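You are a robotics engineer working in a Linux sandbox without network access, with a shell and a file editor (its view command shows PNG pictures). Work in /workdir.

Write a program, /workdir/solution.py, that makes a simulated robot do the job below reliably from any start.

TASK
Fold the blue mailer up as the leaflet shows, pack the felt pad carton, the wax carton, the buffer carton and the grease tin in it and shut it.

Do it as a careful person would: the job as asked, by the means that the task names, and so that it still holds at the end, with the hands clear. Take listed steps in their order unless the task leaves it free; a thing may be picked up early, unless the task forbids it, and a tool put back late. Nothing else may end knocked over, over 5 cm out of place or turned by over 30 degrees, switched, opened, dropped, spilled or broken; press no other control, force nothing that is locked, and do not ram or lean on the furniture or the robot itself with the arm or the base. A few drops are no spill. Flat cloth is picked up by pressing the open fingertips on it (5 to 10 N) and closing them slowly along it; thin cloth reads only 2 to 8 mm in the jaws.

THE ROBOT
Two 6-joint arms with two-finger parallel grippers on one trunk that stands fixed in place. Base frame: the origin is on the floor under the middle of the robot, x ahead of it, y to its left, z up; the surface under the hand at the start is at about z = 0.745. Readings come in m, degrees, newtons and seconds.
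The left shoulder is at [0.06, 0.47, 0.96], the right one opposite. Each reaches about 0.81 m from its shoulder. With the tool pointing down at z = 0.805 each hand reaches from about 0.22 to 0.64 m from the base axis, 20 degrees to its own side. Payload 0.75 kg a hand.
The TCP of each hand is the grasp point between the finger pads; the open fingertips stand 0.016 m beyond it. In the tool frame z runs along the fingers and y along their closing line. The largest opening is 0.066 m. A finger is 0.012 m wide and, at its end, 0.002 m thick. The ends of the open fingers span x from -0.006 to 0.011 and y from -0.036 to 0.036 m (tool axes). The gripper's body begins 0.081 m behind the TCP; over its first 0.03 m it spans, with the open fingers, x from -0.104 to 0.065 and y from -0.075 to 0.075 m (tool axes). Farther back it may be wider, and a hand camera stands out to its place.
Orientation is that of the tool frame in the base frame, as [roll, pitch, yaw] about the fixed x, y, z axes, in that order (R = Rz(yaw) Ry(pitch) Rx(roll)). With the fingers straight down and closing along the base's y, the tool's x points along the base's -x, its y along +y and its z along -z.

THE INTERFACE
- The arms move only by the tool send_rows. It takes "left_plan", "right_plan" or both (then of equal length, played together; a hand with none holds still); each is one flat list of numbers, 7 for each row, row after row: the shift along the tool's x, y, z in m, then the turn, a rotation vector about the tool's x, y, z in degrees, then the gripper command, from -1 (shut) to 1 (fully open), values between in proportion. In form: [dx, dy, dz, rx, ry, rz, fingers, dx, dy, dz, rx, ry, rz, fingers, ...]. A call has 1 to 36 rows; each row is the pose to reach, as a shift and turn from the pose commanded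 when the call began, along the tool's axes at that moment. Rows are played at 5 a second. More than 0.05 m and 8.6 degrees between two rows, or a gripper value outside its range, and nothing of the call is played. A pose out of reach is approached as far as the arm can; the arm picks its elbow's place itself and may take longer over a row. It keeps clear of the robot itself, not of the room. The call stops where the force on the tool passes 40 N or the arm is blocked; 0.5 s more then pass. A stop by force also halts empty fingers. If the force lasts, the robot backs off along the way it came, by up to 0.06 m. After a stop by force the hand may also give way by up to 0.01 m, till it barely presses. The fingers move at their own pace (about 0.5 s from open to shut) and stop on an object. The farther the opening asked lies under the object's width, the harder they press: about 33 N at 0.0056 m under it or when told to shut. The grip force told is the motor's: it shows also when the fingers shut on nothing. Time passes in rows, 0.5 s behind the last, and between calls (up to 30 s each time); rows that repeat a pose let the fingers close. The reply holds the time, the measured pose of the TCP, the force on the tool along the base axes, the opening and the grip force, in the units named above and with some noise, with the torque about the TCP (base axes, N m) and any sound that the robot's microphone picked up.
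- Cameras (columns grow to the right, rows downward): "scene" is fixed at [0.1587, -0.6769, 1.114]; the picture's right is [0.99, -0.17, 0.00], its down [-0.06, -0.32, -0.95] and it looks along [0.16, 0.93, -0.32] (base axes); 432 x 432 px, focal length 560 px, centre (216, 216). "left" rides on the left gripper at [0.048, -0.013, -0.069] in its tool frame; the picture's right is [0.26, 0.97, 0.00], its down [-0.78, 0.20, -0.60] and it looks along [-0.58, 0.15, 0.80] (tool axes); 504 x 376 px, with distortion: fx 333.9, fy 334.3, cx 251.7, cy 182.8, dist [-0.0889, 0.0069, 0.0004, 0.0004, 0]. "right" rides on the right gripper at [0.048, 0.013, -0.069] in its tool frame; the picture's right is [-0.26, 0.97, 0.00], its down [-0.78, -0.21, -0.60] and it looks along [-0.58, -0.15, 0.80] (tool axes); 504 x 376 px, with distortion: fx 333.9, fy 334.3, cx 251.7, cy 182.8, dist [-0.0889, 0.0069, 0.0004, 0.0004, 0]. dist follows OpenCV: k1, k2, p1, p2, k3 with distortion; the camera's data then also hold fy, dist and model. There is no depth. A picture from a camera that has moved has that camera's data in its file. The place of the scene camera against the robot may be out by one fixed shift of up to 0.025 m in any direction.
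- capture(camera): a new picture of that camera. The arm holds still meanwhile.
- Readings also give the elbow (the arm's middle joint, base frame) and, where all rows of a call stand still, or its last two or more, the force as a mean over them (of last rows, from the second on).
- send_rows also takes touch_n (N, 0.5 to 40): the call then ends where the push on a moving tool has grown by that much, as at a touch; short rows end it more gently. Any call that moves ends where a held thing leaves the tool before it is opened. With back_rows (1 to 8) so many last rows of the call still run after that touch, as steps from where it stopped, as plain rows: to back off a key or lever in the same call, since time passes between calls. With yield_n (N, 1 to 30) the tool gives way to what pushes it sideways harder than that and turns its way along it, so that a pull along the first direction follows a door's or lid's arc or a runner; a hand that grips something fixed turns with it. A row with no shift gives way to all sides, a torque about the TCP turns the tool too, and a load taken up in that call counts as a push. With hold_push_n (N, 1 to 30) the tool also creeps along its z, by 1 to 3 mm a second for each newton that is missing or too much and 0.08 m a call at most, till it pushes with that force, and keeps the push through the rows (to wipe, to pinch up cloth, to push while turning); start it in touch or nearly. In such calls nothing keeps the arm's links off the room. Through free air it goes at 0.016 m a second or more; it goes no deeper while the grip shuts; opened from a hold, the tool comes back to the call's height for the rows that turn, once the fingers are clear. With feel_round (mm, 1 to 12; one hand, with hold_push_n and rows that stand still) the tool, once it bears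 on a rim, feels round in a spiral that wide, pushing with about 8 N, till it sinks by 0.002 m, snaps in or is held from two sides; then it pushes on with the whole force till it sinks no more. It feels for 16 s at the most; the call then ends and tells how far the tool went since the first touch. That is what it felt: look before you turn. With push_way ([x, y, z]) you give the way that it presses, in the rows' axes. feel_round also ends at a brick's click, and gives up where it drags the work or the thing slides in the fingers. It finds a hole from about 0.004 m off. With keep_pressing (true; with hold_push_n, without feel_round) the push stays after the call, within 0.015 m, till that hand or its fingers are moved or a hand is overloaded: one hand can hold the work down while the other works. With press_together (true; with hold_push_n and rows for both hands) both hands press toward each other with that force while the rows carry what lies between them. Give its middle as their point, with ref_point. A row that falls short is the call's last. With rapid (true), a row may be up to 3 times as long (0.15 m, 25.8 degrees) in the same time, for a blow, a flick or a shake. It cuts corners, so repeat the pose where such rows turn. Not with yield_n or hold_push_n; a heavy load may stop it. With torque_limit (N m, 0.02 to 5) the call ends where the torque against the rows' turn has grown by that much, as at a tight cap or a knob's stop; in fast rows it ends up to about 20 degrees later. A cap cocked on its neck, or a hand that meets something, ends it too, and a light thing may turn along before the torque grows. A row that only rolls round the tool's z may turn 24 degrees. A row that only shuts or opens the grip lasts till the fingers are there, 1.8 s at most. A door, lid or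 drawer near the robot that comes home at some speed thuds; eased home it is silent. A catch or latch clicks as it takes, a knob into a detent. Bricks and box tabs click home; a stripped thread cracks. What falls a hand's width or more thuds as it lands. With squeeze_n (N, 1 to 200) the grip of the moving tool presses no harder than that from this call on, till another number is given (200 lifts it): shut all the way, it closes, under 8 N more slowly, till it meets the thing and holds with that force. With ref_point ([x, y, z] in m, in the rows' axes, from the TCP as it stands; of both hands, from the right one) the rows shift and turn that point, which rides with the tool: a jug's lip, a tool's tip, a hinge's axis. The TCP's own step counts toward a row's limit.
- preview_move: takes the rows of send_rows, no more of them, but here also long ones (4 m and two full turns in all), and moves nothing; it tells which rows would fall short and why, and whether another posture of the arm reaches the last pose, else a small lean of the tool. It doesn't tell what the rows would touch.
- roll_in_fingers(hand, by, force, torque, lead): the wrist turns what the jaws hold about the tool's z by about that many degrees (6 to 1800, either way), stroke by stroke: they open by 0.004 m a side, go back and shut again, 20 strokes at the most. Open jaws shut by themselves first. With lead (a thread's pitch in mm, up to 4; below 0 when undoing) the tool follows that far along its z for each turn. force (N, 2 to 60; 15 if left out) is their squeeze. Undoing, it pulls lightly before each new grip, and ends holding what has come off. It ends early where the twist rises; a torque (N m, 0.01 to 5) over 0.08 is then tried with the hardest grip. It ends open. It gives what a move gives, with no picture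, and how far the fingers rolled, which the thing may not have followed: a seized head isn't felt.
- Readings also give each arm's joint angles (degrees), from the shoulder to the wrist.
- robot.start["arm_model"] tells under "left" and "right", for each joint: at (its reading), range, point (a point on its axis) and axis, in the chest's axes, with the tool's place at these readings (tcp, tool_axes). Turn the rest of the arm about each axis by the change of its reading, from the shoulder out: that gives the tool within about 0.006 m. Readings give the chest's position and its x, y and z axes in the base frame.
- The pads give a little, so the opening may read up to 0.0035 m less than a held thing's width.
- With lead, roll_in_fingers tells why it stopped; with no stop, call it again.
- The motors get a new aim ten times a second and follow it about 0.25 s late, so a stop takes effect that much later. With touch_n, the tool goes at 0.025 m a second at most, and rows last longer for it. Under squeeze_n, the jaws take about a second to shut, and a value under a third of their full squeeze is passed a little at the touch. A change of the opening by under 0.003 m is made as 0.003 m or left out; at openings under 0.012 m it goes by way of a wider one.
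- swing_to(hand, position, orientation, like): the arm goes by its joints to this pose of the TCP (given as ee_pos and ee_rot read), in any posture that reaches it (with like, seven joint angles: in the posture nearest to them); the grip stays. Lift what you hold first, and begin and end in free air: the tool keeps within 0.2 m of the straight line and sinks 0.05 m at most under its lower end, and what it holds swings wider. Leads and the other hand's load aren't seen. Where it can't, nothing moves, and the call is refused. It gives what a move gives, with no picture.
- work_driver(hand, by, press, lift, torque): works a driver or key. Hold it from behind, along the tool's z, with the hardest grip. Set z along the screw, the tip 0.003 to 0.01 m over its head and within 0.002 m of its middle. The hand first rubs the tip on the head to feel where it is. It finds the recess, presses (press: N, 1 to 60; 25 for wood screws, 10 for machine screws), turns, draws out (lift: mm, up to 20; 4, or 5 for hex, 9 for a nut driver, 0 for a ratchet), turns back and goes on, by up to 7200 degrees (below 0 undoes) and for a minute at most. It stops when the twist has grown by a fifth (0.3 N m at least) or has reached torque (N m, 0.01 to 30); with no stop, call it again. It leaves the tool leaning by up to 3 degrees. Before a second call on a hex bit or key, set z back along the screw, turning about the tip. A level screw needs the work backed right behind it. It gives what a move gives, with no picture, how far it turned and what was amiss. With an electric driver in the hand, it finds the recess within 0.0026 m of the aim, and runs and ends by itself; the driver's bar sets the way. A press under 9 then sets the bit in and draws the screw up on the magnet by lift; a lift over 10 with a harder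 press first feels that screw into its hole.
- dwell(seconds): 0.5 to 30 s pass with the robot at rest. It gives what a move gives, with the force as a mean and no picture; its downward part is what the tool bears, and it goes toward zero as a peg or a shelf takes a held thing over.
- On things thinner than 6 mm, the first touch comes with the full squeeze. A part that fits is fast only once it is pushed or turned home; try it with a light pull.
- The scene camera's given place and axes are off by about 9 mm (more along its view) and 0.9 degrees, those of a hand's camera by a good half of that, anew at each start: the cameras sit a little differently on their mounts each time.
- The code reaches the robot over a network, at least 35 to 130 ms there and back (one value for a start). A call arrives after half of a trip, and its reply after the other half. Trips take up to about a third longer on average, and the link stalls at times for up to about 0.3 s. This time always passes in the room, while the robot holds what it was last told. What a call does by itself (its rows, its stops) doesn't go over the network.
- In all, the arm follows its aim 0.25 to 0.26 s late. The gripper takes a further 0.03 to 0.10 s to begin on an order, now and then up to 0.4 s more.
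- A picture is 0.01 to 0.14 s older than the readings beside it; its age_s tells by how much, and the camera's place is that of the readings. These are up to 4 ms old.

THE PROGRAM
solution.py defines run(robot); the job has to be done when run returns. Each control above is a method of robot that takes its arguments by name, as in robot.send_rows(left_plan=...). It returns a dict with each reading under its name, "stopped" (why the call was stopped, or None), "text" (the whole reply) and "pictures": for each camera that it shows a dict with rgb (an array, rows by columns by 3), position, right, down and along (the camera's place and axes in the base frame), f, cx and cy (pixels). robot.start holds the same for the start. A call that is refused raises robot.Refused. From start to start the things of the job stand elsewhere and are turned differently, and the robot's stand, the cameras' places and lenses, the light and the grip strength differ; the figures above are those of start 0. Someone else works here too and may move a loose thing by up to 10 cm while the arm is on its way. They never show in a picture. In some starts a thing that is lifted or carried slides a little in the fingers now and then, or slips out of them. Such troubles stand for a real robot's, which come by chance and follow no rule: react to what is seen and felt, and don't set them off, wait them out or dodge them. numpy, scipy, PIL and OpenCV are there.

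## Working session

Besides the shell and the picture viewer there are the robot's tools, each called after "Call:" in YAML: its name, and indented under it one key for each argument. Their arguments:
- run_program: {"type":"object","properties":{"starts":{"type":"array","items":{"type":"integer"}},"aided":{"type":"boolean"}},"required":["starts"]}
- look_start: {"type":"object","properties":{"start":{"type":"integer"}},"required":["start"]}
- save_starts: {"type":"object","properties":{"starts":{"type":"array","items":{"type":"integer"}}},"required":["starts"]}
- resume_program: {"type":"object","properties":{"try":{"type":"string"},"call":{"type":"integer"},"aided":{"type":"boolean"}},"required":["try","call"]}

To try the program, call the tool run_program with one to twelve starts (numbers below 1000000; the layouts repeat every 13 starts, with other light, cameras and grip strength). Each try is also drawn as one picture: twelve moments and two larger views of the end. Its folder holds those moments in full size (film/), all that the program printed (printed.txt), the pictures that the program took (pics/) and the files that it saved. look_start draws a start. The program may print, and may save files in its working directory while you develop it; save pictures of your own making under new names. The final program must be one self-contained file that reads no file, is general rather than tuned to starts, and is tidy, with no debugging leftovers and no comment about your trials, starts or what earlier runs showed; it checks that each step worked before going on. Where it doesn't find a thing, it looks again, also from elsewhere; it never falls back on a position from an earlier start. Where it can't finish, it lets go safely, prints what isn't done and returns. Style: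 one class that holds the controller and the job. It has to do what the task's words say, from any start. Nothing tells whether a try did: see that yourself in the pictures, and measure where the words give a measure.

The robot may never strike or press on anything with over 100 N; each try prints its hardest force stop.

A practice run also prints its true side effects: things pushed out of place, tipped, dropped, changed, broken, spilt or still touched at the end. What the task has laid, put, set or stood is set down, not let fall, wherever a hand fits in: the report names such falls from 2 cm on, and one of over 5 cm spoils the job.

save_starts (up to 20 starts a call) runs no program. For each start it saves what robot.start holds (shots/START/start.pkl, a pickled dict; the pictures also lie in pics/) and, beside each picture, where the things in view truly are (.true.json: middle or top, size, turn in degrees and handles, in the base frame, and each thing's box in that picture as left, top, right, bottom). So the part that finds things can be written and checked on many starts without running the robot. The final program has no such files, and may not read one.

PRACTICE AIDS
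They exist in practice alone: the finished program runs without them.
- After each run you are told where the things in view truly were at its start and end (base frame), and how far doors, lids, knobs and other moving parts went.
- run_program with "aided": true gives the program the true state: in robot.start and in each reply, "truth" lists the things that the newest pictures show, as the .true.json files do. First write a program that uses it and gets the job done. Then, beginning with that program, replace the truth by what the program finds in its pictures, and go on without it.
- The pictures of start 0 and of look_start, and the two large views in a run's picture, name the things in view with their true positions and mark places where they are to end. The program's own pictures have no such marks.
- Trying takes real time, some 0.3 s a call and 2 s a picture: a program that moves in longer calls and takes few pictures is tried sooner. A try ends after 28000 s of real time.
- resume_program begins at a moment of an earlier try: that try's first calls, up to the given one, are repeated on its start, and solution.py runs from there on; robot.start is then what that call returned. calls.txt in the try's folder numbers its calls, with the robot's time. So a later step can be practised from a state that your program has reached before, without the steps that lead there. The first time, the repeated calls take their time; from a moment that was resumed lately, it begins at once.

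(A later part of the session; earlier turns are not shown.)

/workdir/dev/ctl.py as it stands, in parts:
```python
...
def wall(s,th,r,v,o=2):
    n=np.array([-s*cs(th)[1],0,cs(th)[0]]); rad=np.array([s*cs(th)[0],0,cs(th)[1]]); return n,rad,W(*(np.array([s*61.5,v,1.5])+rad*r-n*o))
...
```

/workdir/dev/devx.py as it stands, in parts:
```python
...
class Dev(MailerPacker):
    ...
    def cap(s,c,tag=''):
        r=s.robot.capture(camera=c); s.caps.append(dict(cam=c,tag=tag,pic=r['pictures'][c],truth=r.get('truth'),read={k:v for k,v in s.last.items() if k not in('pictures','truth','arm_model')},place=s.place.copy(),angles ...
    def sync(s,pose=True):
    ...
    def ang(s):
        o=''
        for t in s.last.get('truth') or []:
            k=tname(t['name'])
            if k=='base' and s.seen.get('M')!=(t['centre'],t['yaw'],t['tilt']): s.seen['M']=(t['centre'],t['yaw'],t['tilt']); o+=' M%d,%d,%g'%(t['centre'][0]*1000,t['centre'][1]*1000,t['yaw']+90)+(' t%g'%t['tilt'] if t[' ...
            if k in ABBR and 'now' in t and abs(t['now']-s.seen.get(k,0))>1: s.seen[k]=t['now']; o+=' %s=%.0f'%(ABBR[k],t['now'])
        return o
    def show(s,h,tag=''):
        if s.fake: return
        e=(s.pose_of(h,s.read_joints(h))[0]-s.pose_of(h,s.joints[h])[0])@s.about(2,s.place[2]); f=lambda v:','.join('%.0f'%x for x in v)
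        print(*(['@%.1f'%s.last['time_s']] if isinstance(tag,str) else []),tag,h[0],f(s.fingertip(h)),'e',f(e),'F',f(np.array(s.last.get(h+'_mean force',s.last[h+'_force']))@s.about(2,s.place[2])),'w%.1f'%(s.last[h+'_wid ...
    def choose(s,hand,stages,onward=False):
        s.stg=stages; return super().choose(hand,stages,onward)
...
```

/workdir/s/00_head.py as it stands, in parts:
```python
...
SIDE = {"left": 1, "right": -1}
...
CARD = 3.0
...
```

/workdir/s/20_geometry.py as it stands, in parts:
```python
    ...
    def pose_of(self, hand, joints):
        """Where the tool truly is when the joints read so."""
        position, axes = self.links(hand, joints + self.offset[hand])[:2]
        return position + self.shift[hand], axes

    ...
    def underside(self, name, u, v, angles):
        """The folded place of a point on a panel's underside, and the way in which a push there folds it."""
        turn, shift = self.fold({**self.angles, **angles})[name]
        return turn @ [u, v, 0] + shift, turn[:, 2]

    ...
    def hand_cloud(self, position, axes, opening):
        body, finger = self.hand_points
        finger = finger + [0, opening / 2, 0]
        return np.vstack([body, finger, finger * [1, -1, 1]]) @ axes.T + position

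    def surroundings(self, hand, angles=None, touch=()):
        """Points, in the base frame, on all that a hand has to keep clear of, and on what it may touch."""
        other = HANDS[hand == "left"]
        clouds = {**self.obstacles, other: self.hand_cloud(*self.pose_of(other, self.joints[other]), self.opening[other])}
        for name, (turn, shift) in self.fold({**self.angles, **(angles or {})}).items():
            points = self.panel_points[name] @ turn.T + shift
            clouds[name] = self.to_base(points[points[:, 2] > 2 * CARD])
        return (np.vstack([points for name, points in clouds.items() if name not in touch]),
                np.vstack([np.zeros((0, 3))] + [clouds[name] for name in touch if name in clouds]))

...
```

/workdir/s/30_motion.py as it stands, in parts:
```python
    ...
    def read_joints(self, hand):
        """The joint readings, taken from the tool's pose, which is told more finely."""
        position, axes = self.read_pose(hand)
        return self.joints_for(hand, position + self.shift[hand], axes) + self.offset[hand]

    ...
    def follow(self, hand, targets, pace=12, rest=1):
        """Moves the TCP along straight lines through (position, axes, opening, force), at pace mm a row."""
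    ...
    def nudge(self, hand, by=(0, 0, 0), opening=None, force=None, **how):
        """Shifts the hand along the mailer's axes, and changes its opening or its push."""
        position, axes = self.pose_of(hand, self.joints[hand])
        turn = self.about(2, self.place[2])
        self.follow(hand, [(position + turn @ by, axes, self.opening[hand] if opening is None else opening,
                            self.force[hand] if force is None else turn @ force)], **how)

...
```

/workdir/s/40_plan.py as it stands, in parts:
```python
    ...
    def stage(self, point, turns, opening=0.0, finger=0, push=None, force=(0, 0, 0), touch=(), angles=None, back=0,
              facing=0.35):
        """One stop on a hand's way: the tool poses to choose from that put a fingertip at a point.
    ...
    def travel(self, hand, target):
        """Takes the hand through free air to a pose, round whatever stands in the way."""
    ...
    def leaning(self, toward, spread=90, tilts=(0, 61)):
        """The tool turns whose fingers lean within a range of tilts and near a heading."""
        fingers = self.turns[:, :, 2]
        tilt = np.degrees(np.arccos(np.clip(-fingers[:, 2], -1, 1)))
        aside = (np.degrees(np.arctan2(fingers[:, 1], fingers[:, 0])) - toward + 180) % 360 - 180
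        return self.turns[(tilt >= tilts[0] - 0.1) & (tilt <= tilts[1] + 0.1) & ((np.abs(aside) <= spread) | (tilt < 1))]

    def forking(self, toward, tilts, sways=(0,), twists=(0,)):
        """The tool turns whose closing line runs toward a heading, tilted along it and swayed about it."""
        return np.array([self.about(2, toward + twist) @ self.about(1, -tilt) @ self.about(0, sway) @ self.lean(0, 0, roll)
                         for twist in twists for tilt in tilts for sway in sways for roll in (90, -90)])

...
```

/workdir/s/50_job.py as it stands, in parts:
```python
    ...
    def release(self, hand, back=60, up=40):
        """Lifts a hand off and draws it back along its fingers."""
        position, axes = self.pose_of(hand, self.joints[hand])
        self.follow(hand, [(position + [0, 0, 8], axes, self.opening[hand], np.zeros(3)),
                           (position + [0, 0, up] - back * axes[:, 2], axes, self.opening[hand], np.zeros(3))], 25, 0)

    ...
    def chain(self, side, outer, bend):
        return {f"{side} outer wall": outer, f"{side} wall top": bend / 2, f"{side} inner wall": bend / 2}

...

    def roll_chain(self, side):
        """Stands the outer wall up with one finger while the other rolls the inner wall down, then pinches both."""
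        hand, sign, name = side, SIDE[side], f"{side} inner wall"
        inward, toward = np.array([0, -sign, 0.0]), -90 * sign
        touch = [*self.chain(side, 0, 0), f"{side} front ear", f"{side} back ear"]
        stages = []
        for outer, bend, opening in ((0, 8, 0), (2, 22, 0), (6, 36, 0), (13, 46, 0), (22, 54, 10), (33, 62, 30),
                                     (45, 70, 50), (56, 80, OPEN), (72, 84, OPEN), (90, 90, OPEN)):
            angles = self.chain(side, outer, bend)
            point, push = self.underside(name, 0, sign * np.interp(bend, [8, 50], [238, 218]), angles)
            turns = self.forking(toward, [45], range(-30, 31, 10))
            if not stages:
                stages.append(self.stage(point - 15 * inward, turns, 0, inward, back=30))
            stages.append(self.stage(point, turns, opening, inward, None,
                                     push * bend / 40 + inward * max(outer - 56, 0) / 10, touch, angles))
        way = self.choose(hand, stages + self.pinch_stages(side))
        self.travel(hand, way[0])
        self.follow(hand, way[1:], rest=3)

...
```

```bash
cd /workdir; cat dev/devx.py dev/mk2.sh dev/dry2.py dev/p.sh; cat dev/e29.py dev/e26.py
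```

```text
import pickle,time,sys,copy,base64,zlib
KEEP=('offset','shift','bias','slack','force','opening','sent','joints','place','angles','obstacles')
ABBR={'front wall':'fw','back wall':'bw','lid':'lid','flap':'flap','base':'base'}
for sd in HANDS:
    for k,v in {'back ear':'be','front ear':'fe','wing':'w','outer wall':'ow','wall top':'wt','inner wall':'iw'}.items(): ABBR[sd+' '+k]=sd[0]+v
FULL={v:k for k,v in ABBR.items()}
def tname(n): return 'base' if n=='blue mailer' else n[12:].replace('lid wing','wing').replace('tuck ','') if n.startswith('blue mailer') else None
CEN={'base':(0,0),'back wall':(94.1,0),'front wall':(-93.9,0),'lid':(186.5,0),'flap':(275.5,0)}
for sd,sg in SIDE.items():
    for k,v in {'back ear':(92.6,127.6),'front ear':(-92.6,127.6),'wing':(187,116.3),'outer wall':(0,135.9),'wall top':(0,171.7),'inner wall':(0,207.1)}.items(): CEN[sd+' '+k]=(v[0],sg*v[1])
class Dev(MailerPacker):
    def __init__(s,robot):
        super().__init__(robot); s.caps=[]; s.seen={}; s.fake=type(robot).__name__=='Fake'; np.set_printoptions(suppress=True,linewidth=200)
        s.states={}; s.trace=False
        if STATE: s.__dict__.update(pickle.loads(zlib.decompress(base64.b64decode(STATE)))); s.keep()
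        if STATE and s.fake:
            robot.c={h:[s.sent[h][0]/1000,s.sent[h][1]] for h in HANDS}; robot.g={h:s.opening[h]/33-1 for h in HANDS}; s.last=robot.rep()
    def keep(s): s.states[s.last['time_s']]=copy.deepcopy({k:getattr(s,k) for k in KEEP if hasattr(s,k)})
    def play(s,*a,**k):
        try: super().play(*a,**k)
        finally: s.keep()
    def follow(s,h,targets,pace=12,rest=1):
        if not s.trace or len(targets)<3: return super().follow(h,targets,pace,rest)
        for i in range(0,len(targets),s.trace):
            super().follow(h,targets[i:i+s.trace],pace,rest if i+s.trace>=len(targets) else 0); s.show(h,min(i+s.trace,len(targets)))
    def cal4(s):
        s.offset={'left':np.array([0.68,0.65,-0.65,-3.04,1.9,-1.74]),'right':np.array([2.5,1.68,-1.55,-7.36,0.78,-2.97])}; s.shift['left']=np.array([3.4,-3.3,0])
    def at(s,x,y,hd,**A): s.place=np.array([x,y,hd],float); s.angles.update({FULL[k]:v for k,v in A.items()})
    def rehome(s,dz=8):
        for h in HANDS:
            p,R=s.pose_of(h,s.read_joints(h)); q=s.joints_for(h,p+[0,0,dz],R); p,R=s.aim(h,q,np.zeros(3))
            s.opening[h]=min(66,s.last[h+'_width']*1000)
            s.last=s.robot.swing_to(hand=h,position=(p/1000).tolist(),orientation=Rotation.from_matrix(R).as_euler('xyz',degrees=True).tolist(),like=np.insert(q,2,0).tolist()); s.sent[h]=(p,R); s.joints[h]=q
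    def cap(s,c,tag=''):
        r=s.robot.capture(camera=c); s.caps.append(dict(cam=c,tag=tag,pic=r['pictures'][c],truth=r.get('truth'),read={k:v for k,v in s.last.items() if k not in('pictures','truth','arm_model')},place=s.place.copy(),angles=dict(s.angles))); s.last={**s.last,'truth':r.get('truth')}; s.keep(); return r
    def sync(s,pose=True):
        T={tname(t['name']):t for t in s.last.get('truth') or []}; T={k:t for k,t in T.items() if k in PANELS}
        for k,t in T.items():
            if 'now' in t: s.angles[k]=t['now']
        def known(k): return k=='base' or (k in T and known(PANELS[k][0]))
        F=s.fold(s.angles); K=[k for k in T if known(k) and (k=='base' or T[k]['centre'][2]<.80)]
        if len(K)<3 or not pose: return
        A=np.array([F[k][0]@[*CEN[k],1.5]+F[k][1] for k in K])[:,:2]; B=np.array([T[k]['centre'][:2] for k in K])*1000; a=A-A.mean(0); b=B-B.mean(0)
        hd=np.degrees(np.arctan2((a[:,0]*b[:,1]-a[:,1]*b[:,0]).sum(),(a*b).sum())); s.place=np.array([*(B.mean(0)-s.about(2,hd)[:2,:2]@A.mean(0)),hd])
    def ang(s):
        o=''
        for t in s.last.get('truth') or []:
            k=tname(t['name'])
            if k=='base' and s.seen.get('M')!=(t['centre'],t['yaw'],t['tilt']): s.seen['M']=(t['centre'],t['yaw'],t['tilt']); o+=' M%d,%d,%g'%(t['centre'][0]*1000,t['centre'][1]*1000,t['yaw']+90)+(' t%g'%t['tilt'] if t['tilt'] else '')
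            if k in ABBR and 'now' in t and abs(t['now']-s.seen.get(k,0))>1: s.seen[k]=t['now']; o+=' %s=%.0f'%(ABBR[k],t['now'])
        return o
    def show(s,h,tag=''):
        if s.fake: return
        e=(s.pose_of(h,s.read_joints(h))[0]-s.pose_of(h,s.joints[h])[0])@s.about(2,s.place[2]); f=lambda v:','.join('%.0f'%x for x in v)
        print(*(['@%.1f'%s.last['time_s']] if isinstance(tag,str) else []),tag,h[0],f(s.fingertip(h)),'e',f(e),'F',f(np.array(s.last.get(h+'_mean force',s.last[h+'_force']))@s.about(2,s.place[2])),'w%.1f'%(s.last[h+'_width']*1000),s.ang(),*[l for l in s.last['text'].split('\n') if 'sound' in l.lower() or 'click' in l or 'heard' in l])
    def choose(s,hand,stages,onward=False):
        s.stg=stages; return super().choose(hand,stages,onward)
    def worst(s,hand,stop,stage):
        other=HANDS[hand=='left']; C={**s.obstacles,other:s.hand_cloud(*s.pose_of(other,s.joints[other]),s.opening[other])}
        for n,(R,t) in s.fold({**s.angles,**(stage['angles'] or {})}).items():
            p=s.panel_points[n]@R.T+t; C[ABBR[n]]=s.to_base(p[p[:,2]>6])
        o=[]
        for n,p in C.items():
            if len(p):
                l=(p-stop[0])@stop[1]; f,b=s.hand_distance(*l.T,stop[2]); o+=[(b.min(),n+':b%s'%np.round(l[b.argmin()]).astype(int))]+([] if FULL.get(n,n) in stage['touch'] else [(f.min()+5,n+':f')])
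        return ' '.join('%s %.0f'%(n,g) for g,n in sorted(o)[:2])
    def note(s,hand,way,gaps,cost):
        if not s.fake: return
        def d(R):
            R=s.about(2,-s.place[2])@R; az=np.degrees(np.arctan2(R[1,2],R[0,2])); t=np.degrees(np.arccos(min(1,-R[2,2]))); M=s.lean(az,t,0).T@R
            return '%.0f/%.0f/%.0f'%(az,t,-np.degrees(np.arctan2(M[1,0],M[0,0])))
        print(sys._getframe(3).f_code.co_name,hand[0],'cost %.0f'%cost,'gap',*['%.0f'%min(g,40) for g in gaps],'|',*[d(way[i][1]) for i in sorted({0,len(way)//3,2*len(way)//3,len(way)-1})],*([s.worst(hand,way[np.argmin(gaps)],s.stg[np.argmin(gaps)])] if min(gaps)<10 else []))
def run(robot):
    s=Dev(robot)
    try: exp(s)
    except RuntimeError as e:
        print('ERR',e); s.cap('scene'); print(s.ang())
        if s.fake: raise
    finally: pickle.dump(s.states,open('states.pkl','wb')); pickle.dump(s.caps,open('caps.pkl','wb')); pickle.dump([({}, {k:v for k,v in s.last.items() if k!='pictures'})],open('log.pkl','wb'))
#!/bin/bash
# mk2.sh experiment.py [RUN [CALL]] -> solution.py (dev build, with the controller state of that moment inlined), then dry run
cd /workdir; cat s/[0-8]*.py dev/devx.py "$1" > solution.py
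python3 - $2 $3 <<'P' >> solution.py
import sys,glob,pickle,base64,zlib,os
st=''
if len(sys.argv)>1:
    d=glob.glob(f'/workdir/runs/{int(sys.argv[1]):03d}_*')[0]; L=[l.split() for l in open(d+'/calls.txt') if l.split()[0].isdigit()]
    c=sys.argv[2] if len(sys.argv)>2 else L[-1][0]; t=[float(l[1]) for l in L if l[0]==c][0]
    if os.path.exists(d+'/states.pkl'):
        S=pickle.load(open(d+'/states.pkl','rb')); k=max(x for x in S if x<=t+.06); st=base64.b64encode(zlib.compress(pickle.dumps(S[k]))).decode(); print('state at',k,'for',os.path.basename(d),'call',c,'time',t,file=sys.stderr)
print(f'STATE={st!r}')
P
python3 dev/dry2.py ${START:-4} $2
import sys,pickle,runpy,os,glob,time; sys.path.insert(0,'/workdir/dev')
from kin import *
class Fake:
    class Refused(Exception): pass
    def __init__(s,n):
        s.start=pickle.load(open(f'/workdir/shots/{n}/start.pkl','rb'))
        if len(sys.argv)>2: s.start.update(pickle.load(open(glob.glob(f'/workdir/runs/{int(sys.argv[2]):03d}_*/log.pkl')[0],'rb'))[-1][1])
        s.start['truth']=None; s.s=dict(s.start); s.c={h:[np.array(s.s[h+'_ee_pos']),RPY(s.s[h+'_ee_rot'])] for h in SH}; s.g={h:s.s[h+'_width']/.033-1 for h in SH}; s.rows=0
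    def rep(s):
        for h in SH: s.s[h+'_ee_pos']=list(s.c[h][0]); s.s[h+'_ee_rot']=list(toRPY(s.c[h][1])); s.s[h+'_width']=(s.g[h]+1)*.033
        return dict(s.s,stopped=None,text='')
    def swing_to(s,hand,position,orientation,like=None): s.c[hand]=[np.array(position),RPY(orientation)]; return s.rep()
    def send_rows(s,left_plan=None,right_plan=None,**k):
        for h,pl in (('left',left_plan),('right',right_plan)):
            if pl is None: continue
            a=np.array(pl).reshape(-1,7); assert len(a)<=36 and np.isfinite(a).all(); b=np.vstack([np.zeros(7),a]); assert np.linalg.norm(np.diff(b[:,:3],axis=0),axis=1).max()<=.05
            r=Rot.from_rotvec(b[:,3:6],degrees=True); assert np.degrees((r[:-1].inv()*r[1:]).magnitude()).max()<8.6; assert abs(a[:,6]).max()<=1
            s.dv=max(getattr(s,'dv',0),np.linalg.norm(np.diff(b[:,3:6],axis=0),axis=1).max())
            p,R=s.c[h]; s.c[h]=[p+R@a[-1,:3],R@Rot.from_rotvec(a[-1,3:6],degrees=True).as_matrix()]; s.g[h]=a[-1,6]; s.rows+=len(a)+2.5
        return s.rep()
    def capture(s,camera): return {'pictures':s.start['pictures'],'text':'','stopped':None}
    def dwell(s,seconds): return s.rep()
if __name__=='__main__':
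    os.chdir('/tmp'); t=time.time(); f=Fake(int(sys.argv[1])); runpy.run_path('/workdir/solution.py')['run'](f)
    print('dry ok: robot %.0f s, cpu %.1f s, max rotvec step %.1f'%(f.rows/5,time.time()-t,getattr(f,'dv',0)))
#!/bin/bash
# print head of the newest run's printed.txt (the part the tool cuts off)
f=$(ls -d /workdir/runs/* | tail -1)/printed.txt; head -c $(( $(stat -c %s $f) > 1900 ? $(stat -c %s $f) - 1900 : 0 )) $f | cut -c1-170
def exp(s):
    s.cap('scene'); s.sync(); h='right'
    s.follow(h,s.choose(h,s.pinch_stages(h),True),rest=3); s.show(h,'pinch')
    s.cap('right'); s.sync(); s.trace=2
    s.lock_side(h); s.cap('right'); s.cap('left'); s.cap('scene')
    s.nudge(h,force=(0,0,0),opening=60); s.release(h,50,10); s.release('left',40,40);  s.cap('scene'); s.show(h,'end')
def exp(s):
    s.cap('scene'); s.sync(); h='right'; side=h; sign=-1; inward=np.array([0,1.,0]); name='right inner wall'
    touch=[*s.chain(side,0,0),'right front ear','right back ear']
    def st(tilt,w,z,u,v=-106,F=(0,0,0),sw=range(-30,31,10)): return s.stage(np.array([u,v,z]),s.forking(90,[tilt],sw),w,-inward,touch=touch,force=F)
    def sh(t,h=h): s.show(h,t+' f%.0f'%s.last['right_finger_force'])
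    way=s.choose(h,[st(*a) for a in ((38,60,22,-6),(30,51,22,-12),(22,40,24,-16),(15,30,26,-18),(8,20,28,-18),(3,12,30,-18),(0,6,30,-18))],True)
    s.follow(h,way,rest=3); sh('pinch')
    s.grip(h,0,squeeze=8); sh('shut')
    s.angles.update({'right outer wall':90,'right wall top':55,'right inner wall':122})
    s.release('left',40,70); sh('rel','left')
    T=s.leaning(-90,50,(48,61)); down=np.array([0,0,-1.])
    pts=np.repeat([[u,-115,67] for u in (12,20,28)],len(T),0); T=np.tile(T,(3,1,1))
    way=s.choose('left',[s.stage(pts+[0,0,z],T,0,push=down,back=b,touch=touch,facing=0) for z,b in ((25,30),(6,0),(0,0))])
    s.travel('left',way[0]); s.follow('left',way[1:2]); s.settle('left'); sh('over','left'); s.cap('left'); s.cap('right')
    for F in (6,12,18,24,30):
        s.follow('left',[(way[2][0]-[0,0,2],*way[2][1:3],np.array([0,0,-F]))],pace=3,rest=2); sh('F%d'%F,'left')
    s.cap('left'); s.cap('right'); s.cap('scene')
    s.release('left'); s.grip(h,30); sh('open'); s.cap('right'); s.cap('scene'); s.show(h,'end')
```

```bash
cd /workdir; cp s/50_job.py dev/old_job_fork.py; python3 - <<'P'
t=open('s/50_job.py').read()
t=t[:t.index('    def roll_chain(')]
t=t.replace('''{f"{side} outer wall": outer, f"{side} wall top": bend / 2, f"{side} inner wall": bend / 2}''','''{f"{side} outer wall": outer, f"{side} wall top": bend * 0.3, f"{side} inner wall": bend * 0.7}''')
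t+='''    def stand_chain(self, side):
        """Curls the side up with the shut fingers, which end lying flat on the ridge of the standing outer wall."""
        sign, name = SIDE[side], f"{side} inner wall"
        inward = np.array([0, -sign, 0.0])
        touch = [*self.chain(side, 0, 0), f"{side} front ear", f"{side} back ear"]
        stages = []
        for outer, bend, reach, tilt, force in (
                (0, 8, 238, 45, 0), (2, 22, 231, 45, 1), (6, 36, 225, 45, 1), (13, 46, 220, 45, 1), (25, 52, 214, 48, 2),
                (40, 50, 205, 52, 2), (58, 46, 198, 56, 3), (75, 42, 194, 60, 4), (91, 45, 192, 63, 6),
                (91, 68, 192, 63, 8), (91, 90, 192, 63, 10)):
            angles = self.chain(side, outer, bend)
            point, push = self.underside(name, 0, sign * reach, angles)
            turns = self.forking(-90 * sign, [tilt], twists=range(-30, 31, 10))
            if not stages:
                stages.append(self.stage(point - 15 * inward, turns, 0, inward, back=30))
            stages.append(self.stage(point - push, turns, 0, inward, None,
                                     push * force + inward * 4 * (bend > 60), touch, angles))
        way = self.choose(side, stages)
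        self.travel(side, way[0])
        self.follow(side, way[1:])
        self.nudge(side, force=4 * inward + [0, 0, -18], rest=2)
        self.angles.update(self.chain(side, 91, 92))

    def lock_side(self, side):
        """Rolls the inner wall down with the other hand, then presses the ridge till the tabs click."""
        other, sign, name = self.other(side), SIDE[side], f"{side} inner wall"
        self.release(other, 20, 40)
        turns, stages = self.leaning(90 * sign, 40, (20, 55)), []
        for top, inner, force in ((40, 25, 0), (42, 50, 2), (44, 65, 3), (46, 80, 3), (48, 95, 3), (50, 108, 4),
                                  (53, 118, 5), (56, 124, 7)):
            angles = {f"{side} wall top": top, name: inner}
            point, push = self.underside(name, 0, sign * 226, angles)
            stages.append(self.stage(point, turns, push=push, force=force * push, touch=[name], angles=angles))
        way = self.choose(other, stages)
        self.travel(other, way[0])
        self.follow(other, way[1:], rest=2)
        self.show(other, 'pushed')
        for press in (22, 26, 30):
            self.nudge(side, force=(0, -4 * sign, -press), rest=2)
            self.show(side, 'press')
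            if "click" in self.last["text"]:
                break
'''
open('s/50_job.py','w').write(t)
P
cat > dev/e30.py <<'P'
def exp(s):
    s.cap('scene'); s.sync(); h='right'; s.trace=2; print(s.ang())
    s.stand_chain(h); s.show(h,'ridge'); s.cap('scene'); s.cap('left'); s.cap('right')
    s.lock_side(h); s.cap('right'); s.cap('left'); s.cap('scene')
    s.release('left',40,40); s.release(h,50,10);  s.cap('scene'); s.show(h,'end')
P
dev/mk2.sh dev/e30.py 46 193; ls runs | tail -14
```

```text
stand_chain r cost 11 gap 40 20 37 40 40 40 40 40 40 26 19 18 | 90/45/90 90/45/90 90/60/90 90/63/90
lock_side l cost 30 gap 20 18 16 16 13 13 12 5 | -76/41/76 -76/41/76 -76/41/76 -76/41/76 right:f 7 fw:b[-56 -31 -84] 12
dry ok: robot 26 s, cpu 0.6 s, max rotvec step 7.6
045_start4
046_start4
047_start4
048_start4
049_start4
050_start4
051_start4
052_start4
053_start4
054_start4
055_start4
056_start4
057_start4
058_start4state at 354.6 for 046_start4 call 193 time 354.6
```

Call:
resume_program:
  try: "046_start4"
  call: 193
  aided: true

```text
start 4: the program ran to its end; ended at 383 s after 27 calls; force stops 0; side effects: none; picture: runs/059_start4/film.png
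truly, at the start (base frame, m): blue mailer middle [0.386, 0.152, 0.746], turned -84.0 degrees; felt pad carton middle [0.424, -0.345, 0.763], turned -169.0 degrees; blue mailer inside top [0.389, 0.152, 0.748], turned -84.0 degrees; wax carton middle [0.411, -0.278, 0.763], turned -169.0 degrees; buffer carton middle [0.398, -0.213, 0.763], turned -169.0 degrees; grease tin middle [0.343, -0.153, 0.763], turned -169.0 degrees; blue mailer front wall middle [0.292, 0.143, 0.746], turned to 0.0 degrees (shut 90.0, open 0.0); blue mailer right front ear middle [0.306, 0.016, 0.746], turned to -0.0 degrees (shut 90.0, open 0.0); blue mailer right outer wall middle [0.399, 0.017, 0.746], turned to 0.0 degrees (shut 90.0, open 0.0); blue mailer right wall top middle [0.402, -0.019, 0.746], turned to 0.0 degrees (shut 90.0, open 0.0); blue mailer back wall middle [0.479, 0.161, 0.746], turned to -0.0 degrees (shut 90.0, open 0.0); spares board middle [0.405, -0.249, 0.749], turned -169.0 degrees; blue mailer right back ear middle [0.49, 0.034, 0.746], turned to 0.0 degrees (shut 90.0, open 0.0); blue mailer left front ear middle [0.281, 0.27, 0.746], turned to -0.0 degrees (shut 90.0, open 0.0); blue mailer right inner wall middle [0.406, -0.054, 0.746], turned to 0.0 degrees (shut 90.0, open 0.0); blue mailer left outer wall middle [0.372, 0.287, 0.746], turned to 0.0 degrees (shut 90.0, open 0.0)
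truly, at the end (base frame, m): blue mailer middle [0.4, 0.151, 0.746], turned -83.0 degrees; felt pad carton middle [0.424, -0.345, 0.763], turned -169.0 degrees; wax carton middle [0.411, -0.279, 0.763], turned -169.0 degrees; buffer carton middle [0.398, -0.214, 0.763], turned -169.0 degrees; grease tin middle [0.344, -0.153, 0.763], turned -169.0 degrees; blue mailer right inner wall middle [0.415, 0.035, 0.82], turned to 58.1 degrees (shut 90.0, open 0.0); blue mailer right wall top middle [0.419, 0.007, 0.8], turned to 41.0 degrees (shut 90.0, open 0.0); blue mailer right front ear middle [0.374, 0.043, 0.781], turned to 82.6 degrees (shut 90.0, open 0.0); blue mailer right outer wall middle [0.416, 0.028, 0.772], turned to 50.4 degrees (shut 90.0, open 0.0); blue mailer front wall middle [0.335, 0.143, 0.778], turned to 81.3 degrees (shut 90.0, open 0.0); blue mailer lid middle [0.477, 0.161, 0.87], turned to -0.2 degrees (shut 90.0, open 0.0); blue mailer back wall middle [0.465, 0.159, 0.779], turned to 82.9 degrees (shut 90.0, open 0.0); blue mailer tuck flap middle [0.488, 0.162, 0.959], turned to -0.0 degrees (shut 90.0, open 0.0); blue mailer left front ear middle [0.348, 0.25, 0.781], turned to 80.3 degrees (shut 90.0, open 0.0); blue mailer left back ear middle [0.425, 0.261, 0.781], turned to 77.2 degrees (shut 90.0, open 0.0); blue mailer left outer wall middle [0.383, 0.286, 0.747], turned to 0.0 degrees (shut 90.0, open 0.0)
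truly, parts that move: blue mailer front wall turns from 90 (shut) to 0 (open) degrees: 0 at the start, 0 to 82.8 on the way, 81.3 at the end; blue mailer right front ear turns from 90 (shut) to 0 (open) degrees: -0 at the start, -0 to 92.6 on the way, 82.6 at the end; blue mailer right outer wall turns from 90 (shut) to 0 (open) degrees: 0 at the start, 0 to 90.6 on the way, 50.4 at the end; blue mailer right wall top turns from 90 (shut) to 0 (open) degrees: 0 at the start, 0 to 75.9 on the way, 41 at the end; blue mailer back wall turns from 90 (shut) to 0 (open) degrees: -0 at the start, -0 to 83.5 on the way, 82.9 at the end; blue mailer right back ear turns from 90 (shut) to 0 (open) degrees: 0 at the start, 0 to 91.6 on the way, 90.7 at the end; blue mailer left front ear turns from 90 (shut) to 0 (open) degrees: -0 at the start, -0 to 80.4 on the way, 80.3 at the end; blue mailer right inner wall turns from 90 (shut) to 0 (open) degrees: 0 at the start, 0 to 106.3 on the way, 58.1 at the end
 M396,156,8 lfe=80 fw=81 lbe=77 bw=84 riw=20 rw=1 rwt=3 rbe=80
2 r -1,-230,21 e -1,-2,-3 F -1,-3,-6 w0.0  riw=22 rwt=6 rfe=82
4 r 0,-201,53 e 0,-3,-2 F -1,-3,-5 w0.0  riw=45 rwt=15 row=4
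6 r -1,-160,79 e -1,-0,1 F -8,-6,3 w0.0  riw=47 rwt=17 row=32
8 r -4,-113,89 e -4,2,1 F -8,-6,5 w0.0  riw=36 rwt=13 row=72 fw=80 rfe=85 rbe=86
10 r -7,-79,79 e -7,6,-1 F -5,-7,7 w0.0  rwt=22 riw=52 row=90 rfe=90 rbe=90
11 r -8,-76,69 e -8,7,-4 F -7,-6,11 w0.0  rwt=32 riw=64 rfe=92 rbe=92 bw=81
@366.1 ridge r -8,-75,66 e -8,7,-7 F -5,-3,17 w0.0  rwt=62 riw=44 row=89
2 l -2,-45,52 e -2,3,-4 F -4,5,5 w0.0  rwt=67 rfe=93
4 l -2,-62,28 e -2,3,-3 F -4,9,6 w0.0  riw=74 rfe=92
6 l 4,-80,21 e 4,6,0 F -5,17,9 w0.0  rwt=65 riw=96 rfe=89
7 l 5,-92,22 e 5,2,3 F -4,15,6 w0.0  M400,151,7 riw=105 rwt=62 fw=81
@376.3 pushed l 5,-92,22 e 5,2,3 F -4,15,6 w0.0 
@377.4 press r -8,-75,66 e -8,7,-8 F 1,1,21 w0.0  riw=106 rwt=64 bw=82
@378.6 press r -8,-75,65 e -7,7,-8 F -0,-0,25 w0.0  riw=104 rwt=66
@379.8 press r -8,-76,65 e -8,7,-8 F -7,-4,30 w0.0  riw=101 rwt=70
@382.9 end r 0,-130,101 e 0,-3,-5 F 10,5,-6 w0.0  M400,151,7 riw=58 rwt=41 rfe=83 row=50 bw=83
```

```bash
cd /workdir; cat dev/sheet.py | head -30; python3 dev/sheet.py 59 1,2,3,4,5,6 3 1.0 0.7
```

```text
import sys,pickle,cv2,numpy as np,glob
def sheet(run,sel=None,cols=3,scale=1.0,gamma=1.0,out='/tmp/a.png'):
    d=glob.glob(f'/workdir/runs/{int(run):03d}_*')[0]
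    C=pickle.load(open(d+'/caps.pkl','rb'))
    idx=list(range(len(C))) if sel is None else sel
    ims=[]
    for i in idx:
        c=C[i]; im=c['pic']['rgb'][:,:,::-1]
        if c['cam']!='scene' and c['pic']['down'][2]>0: im=im[::-1,::-1]
        if c['cam']=='scene': im=cv2.resize(np.ascontiguousarray(im),(376,376),interpolation=cv2.INTER_AREA); im=np.pad(im,((0,0),(64,64),(0,0)))
        im=(255*(im/255.)**gamma).astype(np.uint8); im=cv2.resize(im,None,fx=scale,fy=scale,interpolation=cv2.INTER_CUBIC if scale>1 else cv2.INTER_AREA)
        cv2.putText(im,f"{i} {c['cam'][0]} {c['tag']}",(3,14),0,0.5,(0,255,255),1); ims.append(im)
    while len(ims)%cols: ims.append(np.zeros_like(ims[0]))
    cv2.imwrite(out,np.vstack([np.hstack(ims[r:r+cols]) for r in range(0,len(ims),cols)]))
if __name__=='__main__':
    a=sys.argv
    sel=None if len(a)<3 or a[2]=='all' else list(eval(a[2]))
    sheet(a[1],sel,int(a[3]) if len(a)>3 else 3,float(a[4]) if len(a)>4 else 1,float(a[5]) if len(a)>5 else 1)
```

View /tmp/a.png

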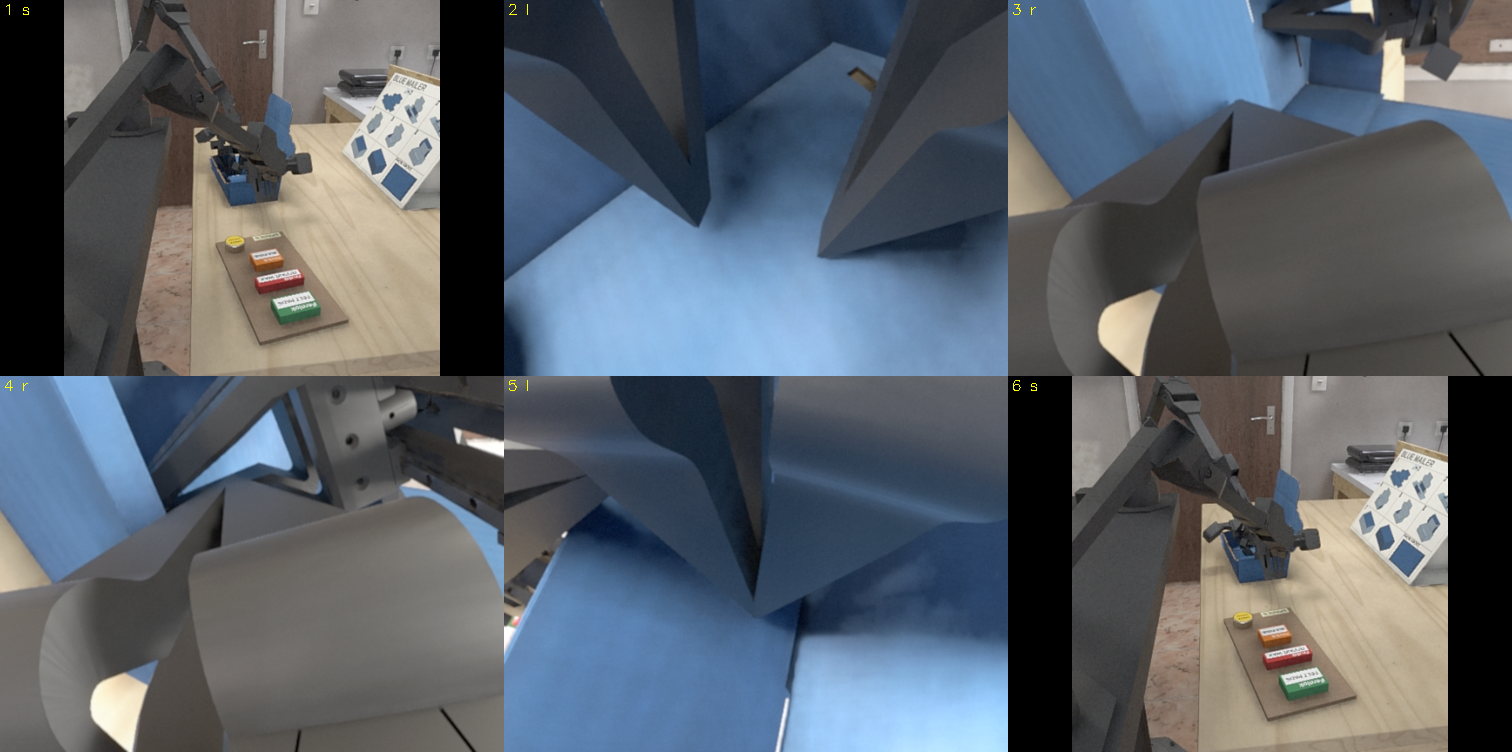

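```bash
cd /workdir; python3 - <<'P'
t=open('s/20_geometry.py').read()
t=t.replace("self.hand_cloud(*self.pose_of(other, self.joints[other]), self.opening[other])","self.hand_cloud(*self.pose_of(other, self.read_joints(other)), self.opening[other])")
open('s/20_geometry.py','w').write(t)
t=open('s/50_job.py').read()
t=t.replace('''(40, 50, 205, 52, 2), (58, 46, 198, 56, 3), (75, 42, 194, 60, 4), (91, 45, 192, 63, 6),
                (91, 68, 192, 63, 8), (91, 90, 192, 63, 10)):''','''(40, 50, 205, 52, 2), (58, 44, 198, 56, 2), (75, 38, 193, 60, 3), (91, 42, 189, 63, 4),
                (91, 66, 188, 63, 8), (91, 90, 187, 63, 11)):''')
t=t.replace("push * force + inward * 4 * (bend > 60)","push * force + inward * 2 * (bend > 60)").replace("force=4 * inward + [0, 0, -18]","force=2 * inward + [0, 0, -16]")
t=t.replace("self.leaning(90 * sign, 40, (20, 55))","self.leaning(90 * sign, 40, (44, 58))").replace("(53, 118, 5), (56, 124, 7)","(53, 118, 6), (56, 124, 9)")
t=t.replace("force=(0, -4 * sign, -press)","force=(0, -5 * sign, -press)")
open('s/50_job.py','w').write(t)
P
dev/mk2.sh dev/e30.py 46 193
```

```text
stand_chain r cost 11 gap 40 20 37 40 40 40 40 40 40 28 22 21 | 90/45/90 90/45/90 90/60/90 90/63/90
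lock_side l cost 61 gap 18 15 11 11 8 2 -1 3 | -79/51/79 -79/51/79 -79/51/79 -79/51/79 fw:b[-54 -23 -97] 1 bw:b[ 79 -28 -54] 14
dry ok: robot 28 s, cpu 0.8 s, max rotvec step 7.6state at 354.6 for 046_start4 call 193 time 354.6
```

```bash
cd /workdir; sed -i 's/self.leaning(90 \* sign, 40, (44, 58))/self.leaning(90 * sign, 40, (36, 50))/' s/50_job.py; dev/mk2.sh dev/e30.py 46 193
```

```text
stand_chain r cost 11 gap 40 20 37 40 40 40 40 40 40 28 22 21 | 90/45/90 90/45/90 90/60/90 90/63/90
lock_side l cost 31 gap 20 18 16 16 13 13 12 5 | -76/41/76 -76/41/76 -76/41/76 -76/41/76 right:f 11 fw:b[-56 -31 -84] 12
dry ok: robot 26 s, cpu 0.5 s, max rotvec step 7.6state at 354.6 for 046_start4 call 193 time 354.6
```

Call:
resume_program:
  try: "046_start4"
  call: 193
  aided: true

```text
start 4: the program ran to its end; ended at 383 s after 27 calls; force stops 0; side effects: none; picture: runs/060_start4/film.png
truly, at the start (base frame, m): blue mailer middle [0.386, 0.152, 0.746], turned -84.0 degrees; felt pad carton middle [0.424, -0.345, 0.763], turned -169.0 degrees; blue mailer inside top [0.389, 0.152, 0.748], turned -84.0 degrees; wax carton middle [0.411, -0.278, 0.763], turned -169.0 degrees; buffer carton middle [0.398, -0.213, 0.763], turned -169.0 degrees; grease tin middle [0.343, -0.153, 0.763], turned -169.0 degrees; blue mailer front wall middle [0.292, 0.143, 0.746], turned to 0.0 degrees (shut 90.0, open 0.0); blue mailer right front ear middle [0.306, 0.016, 0.746], turned to -0.0 degrees (shut 90.0, open 0.0); blue mailer right outer wall middle [0.399, 0.017, 0.746], turned to 0.0 degrees (shut 90.0, open 0.0); blue mailer right wall top middle [0.402, -0.019, 0.746], turned to 0.0 degrees (shut 90.0, open 0.0); blue mailer back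 wall middle [0.479, 0.161, 0.746], turned to -0.0 degrees (shut 90.0, open 0.0); spares board middle [0.405, -0.249, 0.749], turned -169.0 degrees; blue mailer right back ear middle [0.49, 0.034, 0.746], turned to 0.0 degrees (shut 90.0, open 0.0); blue mailer left front ear middle [0.281, 0.27, 0.746], turned to -0.0 degrees (shut 90.0, open 0.0); blue mailer right inner wall middle [0.406, -0.054, 0.746], turned to 0.0 degrees (shut 90.0, open 0.0); blue mailer left outer wall middle [0.372, 0.287, 0.746], turned to 0.0 degrees (shut 90.0, open 0.0)
truly, at the end (base frame, m): blue mailer middle [0.401, 0.142, 0.746], turned -82.0 degrees; felt pad carton middle [0.424, -0.345, 0.763], turned -169.0 degrees; wax carton middle [0.411, -0.279, 0.763], turned -169.0 degrees; buffer carton middle [0.398, -0.214, 0.763], turned -169.0 degrees; grease tin middle [0.344, -0.153, 0.763], turned -169.0 degrees; blue mailer right inner wall middle [0.417, 0.027, 0.819], turned to 59.7 degrees (shut 90.0, open 0.0); blue mailer right wall top middle [0.42, -0.001, 0.8], turned to 40.0 degrees (shut 90.0, open 0.0); blue mailer right outer wall middle [0.418, 0.019, 0.772], turned to 50.9 degrees (shut 90.0, open 0.0); blue mailer front wall middle [0.335, 0.133, 0.778], turned to 81.3 degrees (shut 90.0, open 0.0); blue mailer right front ear middle [0.376, 0.034, 0.781], turned to 82.5 degrees (shut 90.0, open 0.0); blue mailer lid middle [0.477, 0.152, 0.871], turned to -0.0 degrees (shut 90.0, open 0.0); blue mailer back wall middle [0.466, 0.151, 0.779], turned to 82.9 degrees (shut 90.0, open 0.0); blue mailer left front ear middle [0.348, 0.24, 0.781], turned to 80.3 degrees (shut 90.0, open 0.0); blue mailer left back ear middle [0.425, 0.252, 0.781], turned to 77.3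 degrees (shut 90.0, open 0.0); blue mailer tuck flap middle [0.488, 0.154, 0.959], turned to -0.0 degrees (shut 90.0, open 0.0); blue mailer left outer wall middle [0.382, 0.277, 0.746], turned to 0.0 degrees (shut 90.0, open 0.0)
truly, parts that move: blue mailer front wall turns from 90 (shut) to 0 (open) degrees: 0 at the start, 0 to 83 on the way, 81.3 at the end; blue mailer right front ear turns from 90 (shut) to 0 (open) degrees: -0 at the start, -0 to 89.6 on the way, 82.5 at the end; blue mailer right outer wall turns from 90 (shut) to 0 (open) degrees: 0 at the start, 0 to 89.4 on the way, 50.9 at the end; blue mailer right wall top turns from 90 (shut) to 0 (open) degrees: 0 at the start, 0 to 74.7 on the way, 40 at the end; blue mailer back wall turns from 90 (shut) to 0 (open) degrees: -0 at the start, -0 to 83.5 on the way, 82.9 at the end; blue mailer right back ear turns from 90 (shut) to 0 (open) degrees: 0 at the start, 0 to 88.7 on the way, 88.7 at the end; blue mailer left front ear turns from 90 (shut) to 0 (open) degrees: -0 at the start, -0 to 80.4 on the way, 80.3 at the end; blue mailer right inner wall turns from 90 (shut) to 0 (open) degrees: 0 at the start, 0 to 107 on the way, 59.7 at the end
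 M396,156,8 lfe=80 fw=81 lbe=77 bw=84 riw=20 rw=1 rwt=3 rbe=80
2 r -1,-229,22 e -1,-1,-3 F 0,-2,-6 w0.0  riw=23 rwt=6 rfe=82
4 r -0,-201,54 e 0,-2,-2 F -1,-3,-5 w0.0  riw=45 rwt=15 row=4
6 r -1,-160,79 e -1,0,1 F -9,-6,3 w0.0  riw=47 rwt=17 row=32
8 r -2,-115,89 e -2,1,1 F -8,-6,5 w0.0  riw=36 rwt=13 row=70 rbe=85 rfe=85
10 r -5,-85,76 e -5,5,-3 F -6,-6,7 w0.0  rwt=22 riw=66 row=84 rfe=88 rbe=88 fw=80
11 r -5,-83,70 e -5,5,-4 F -4,-3,13 w0.0  riw=80 row=86
@366.2 ridge r -5,-82,70 e -5,5,-4 F -1,-1,17 w0.0 
2 l -3,-46,53 e -3,3,-4 F -4,4,4 w0.0  rwt=36 riw=78 bw=81
4 l -3,-61,27 e -2,4,-4 F -6,9,3 w0.0  M396,156,8 t3 rwt=46 riw=95 row=88
6 l -1,-85,21 e -1,1,1 F -5,14,7 w0.0  M397,155,8 t6 rwt=61 riw=104 row=89
7 l -6,-101,26 e -6,-6,7 F -5,10,6 w0.0  M404,144,8 riw=107 rfe=89 fw=82
@376.9 pushed l -6,-101,26 e -6,-6,7 F -5,10,6 w0.0 
@378.0 press r 0,-86,66 e -0,2,-7 F 0,-3,20 w0.0  M404,144,8 rwt=63 bw=82
@379.2 press r 0,-86,65 e -0,2,-8 F -1,-3,25 w0.0  rwt=67 riw=103
@380.3 press r 0,-86,65 e -0,2,-8 F 1,-2,29 w0.0  rwt=72 riw=100
@383.4 end r -1,-135,102 e -1,-2,-4 F 10,5,-4 w0.0  M401,142,8 riw=60 rwt=40 row=51 rfe=82
```

```bash
cd /workdir; ls runs/060_start4/film; cat runs/060_start4/calls.txt | tail -22 | cut -c1-100; python3 - <<'P'
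from PIL import Image
import glob
f=sorted(glob.glob('/workdir/runs/060_start4/film/*'))
print([Image.open(x).size for x in f][-4:])
P
```

```text
00_353s.png
01_353s.png
02_355s.png
03_355s.png
04_366s.png
05_366s.png
06_380s.png
07_380s.png
08_383s.png
09_383s.png
10_383s.png
11_383s.png
199 362.9 s send_rows
200 364.1 s send_rows
201 365.1 s send_rows
202 366.2 s send_rows
203 366.3 s capture
204 366.4 s capture
205 366.4 s capture
206 367.8 s send_rows
207 371.1 s send_rows
208 372.6 s send_rows
209 374.1 s send_rows
210 375.3 s send_rows
211 376.9 s send_rows
212 378.0 s send_rows
213 379.2 s send_rows
214 380.3 s send_rows
215 380.4 s capture
216 380.4 s capture
217 380.5 s capture
218 381.9 s send_rows
219 383.4 s send_rows
220 383.5 s capture
[(640, 400), (640, 400), (640, 400), (640, 400)]
```

View /workdir/runs/060_start4/film.png

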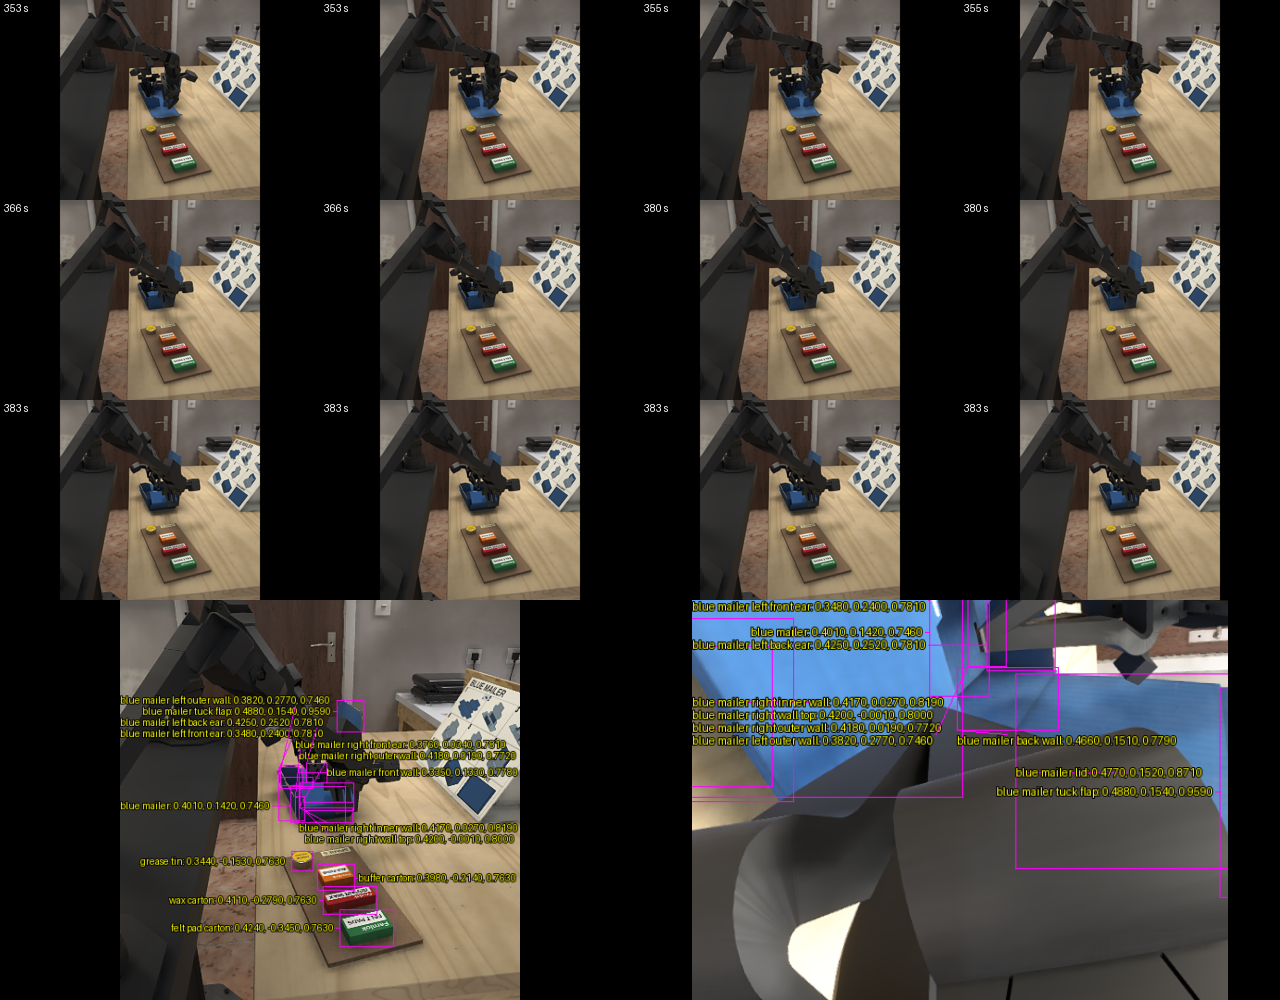

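```bash
cd /workdir
python3 - <<'P'
t=open('s/50_job.py').read()
t=t.replace("self.underside(name, 0, sign * reach, angles)","self.underside(name, 18, sign * reach, angles)")
t=t.replace("push * force + inward * 2 * (bend > 60)","push * force + inward * 4 * (bend > 60)").replace("force=2 * inward + [0, 0, -16]","force=4 * inward + [0, 0, -16]")
t=t[:t.index('    def lock_side(')]
t+='''    def lock_side(self, side):
        """The other hand rolls the inner wall down, pins the base and spreads its fingers till the tabs click."""
        other, sign, name = self.other(side), SIDE[side], f"{side} inner wall"
        self.release(other, 20, 40)
        turns, stages = self.forking(90 * sign, (31, 35, 39), range(-20, 21, 10), (-15, 0, 15)), []
        for top, inner, reach, force in ((40, 25, 226, 0), (42, 50, 226, 2), (44, 65, 227, 3), (46, 80, 229, 3),
                                         (50, 95, 231, 3), (55, 103, 233, 3)):
            angles = {f"{side} wall top": top, name: inner}
            point, push = self.underside(name, -14, sign * reach, angles)
            stages.append(self.stage(point, turns, push=push, force=force * push, touch=[name], angles=angles))
        foot, down = [-14, sign * 72, CARD], np.array([0, 0, -1.0])
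        stages += [self.stage(foot, turns, opening, down, force=18 * down, touch=[name], angles={name: inner})
                   for opening, inner in ((0, 105), (16, 118), (21, 122), (25, 125), (29, 125))]
        way = self.choose(other, stages)
        self.travel(other, way[0])
        self.follow(other, way[1:6], rest=0)
        self.follow(other, way[6:7], pace=4, rest=2)
        self.show(other, 'landed')
        for stop in way[7:]:
            self.follow(other, [stop], pace=2, rest=2)
            self.show(other, 'spread')
        for press in (22, 26, 30):
            self.nudge(side, force=(0, -5 * sign, -press), rest=2)
            self.show(side, 'press')
            if "click" in self.last["text"]:
                break
'''
open('s/50_job.py','w').write(t)
P
dev/mk2.sh dev/e30.py 46 193
```

```text
stand_chain r cost 11 gap 40 20 37 40 40 40 40 36 32 21 20 19 | 90/45/90 90/45/90 90/60/90 90/63/90
lock_side l cost 72 gap 18 17 16 18 16 15 12 9 5 6 4 | -89/40/78 -90/39/90 -90/39/90 -88/36/76 row:f 11 fw:b[-58 -32 -84] 12
dry ok: robot 32 s, cpu 0.9 s, max rotvec step 7.6state at 354.6 for 046_start4 call 193 time 354.6
```

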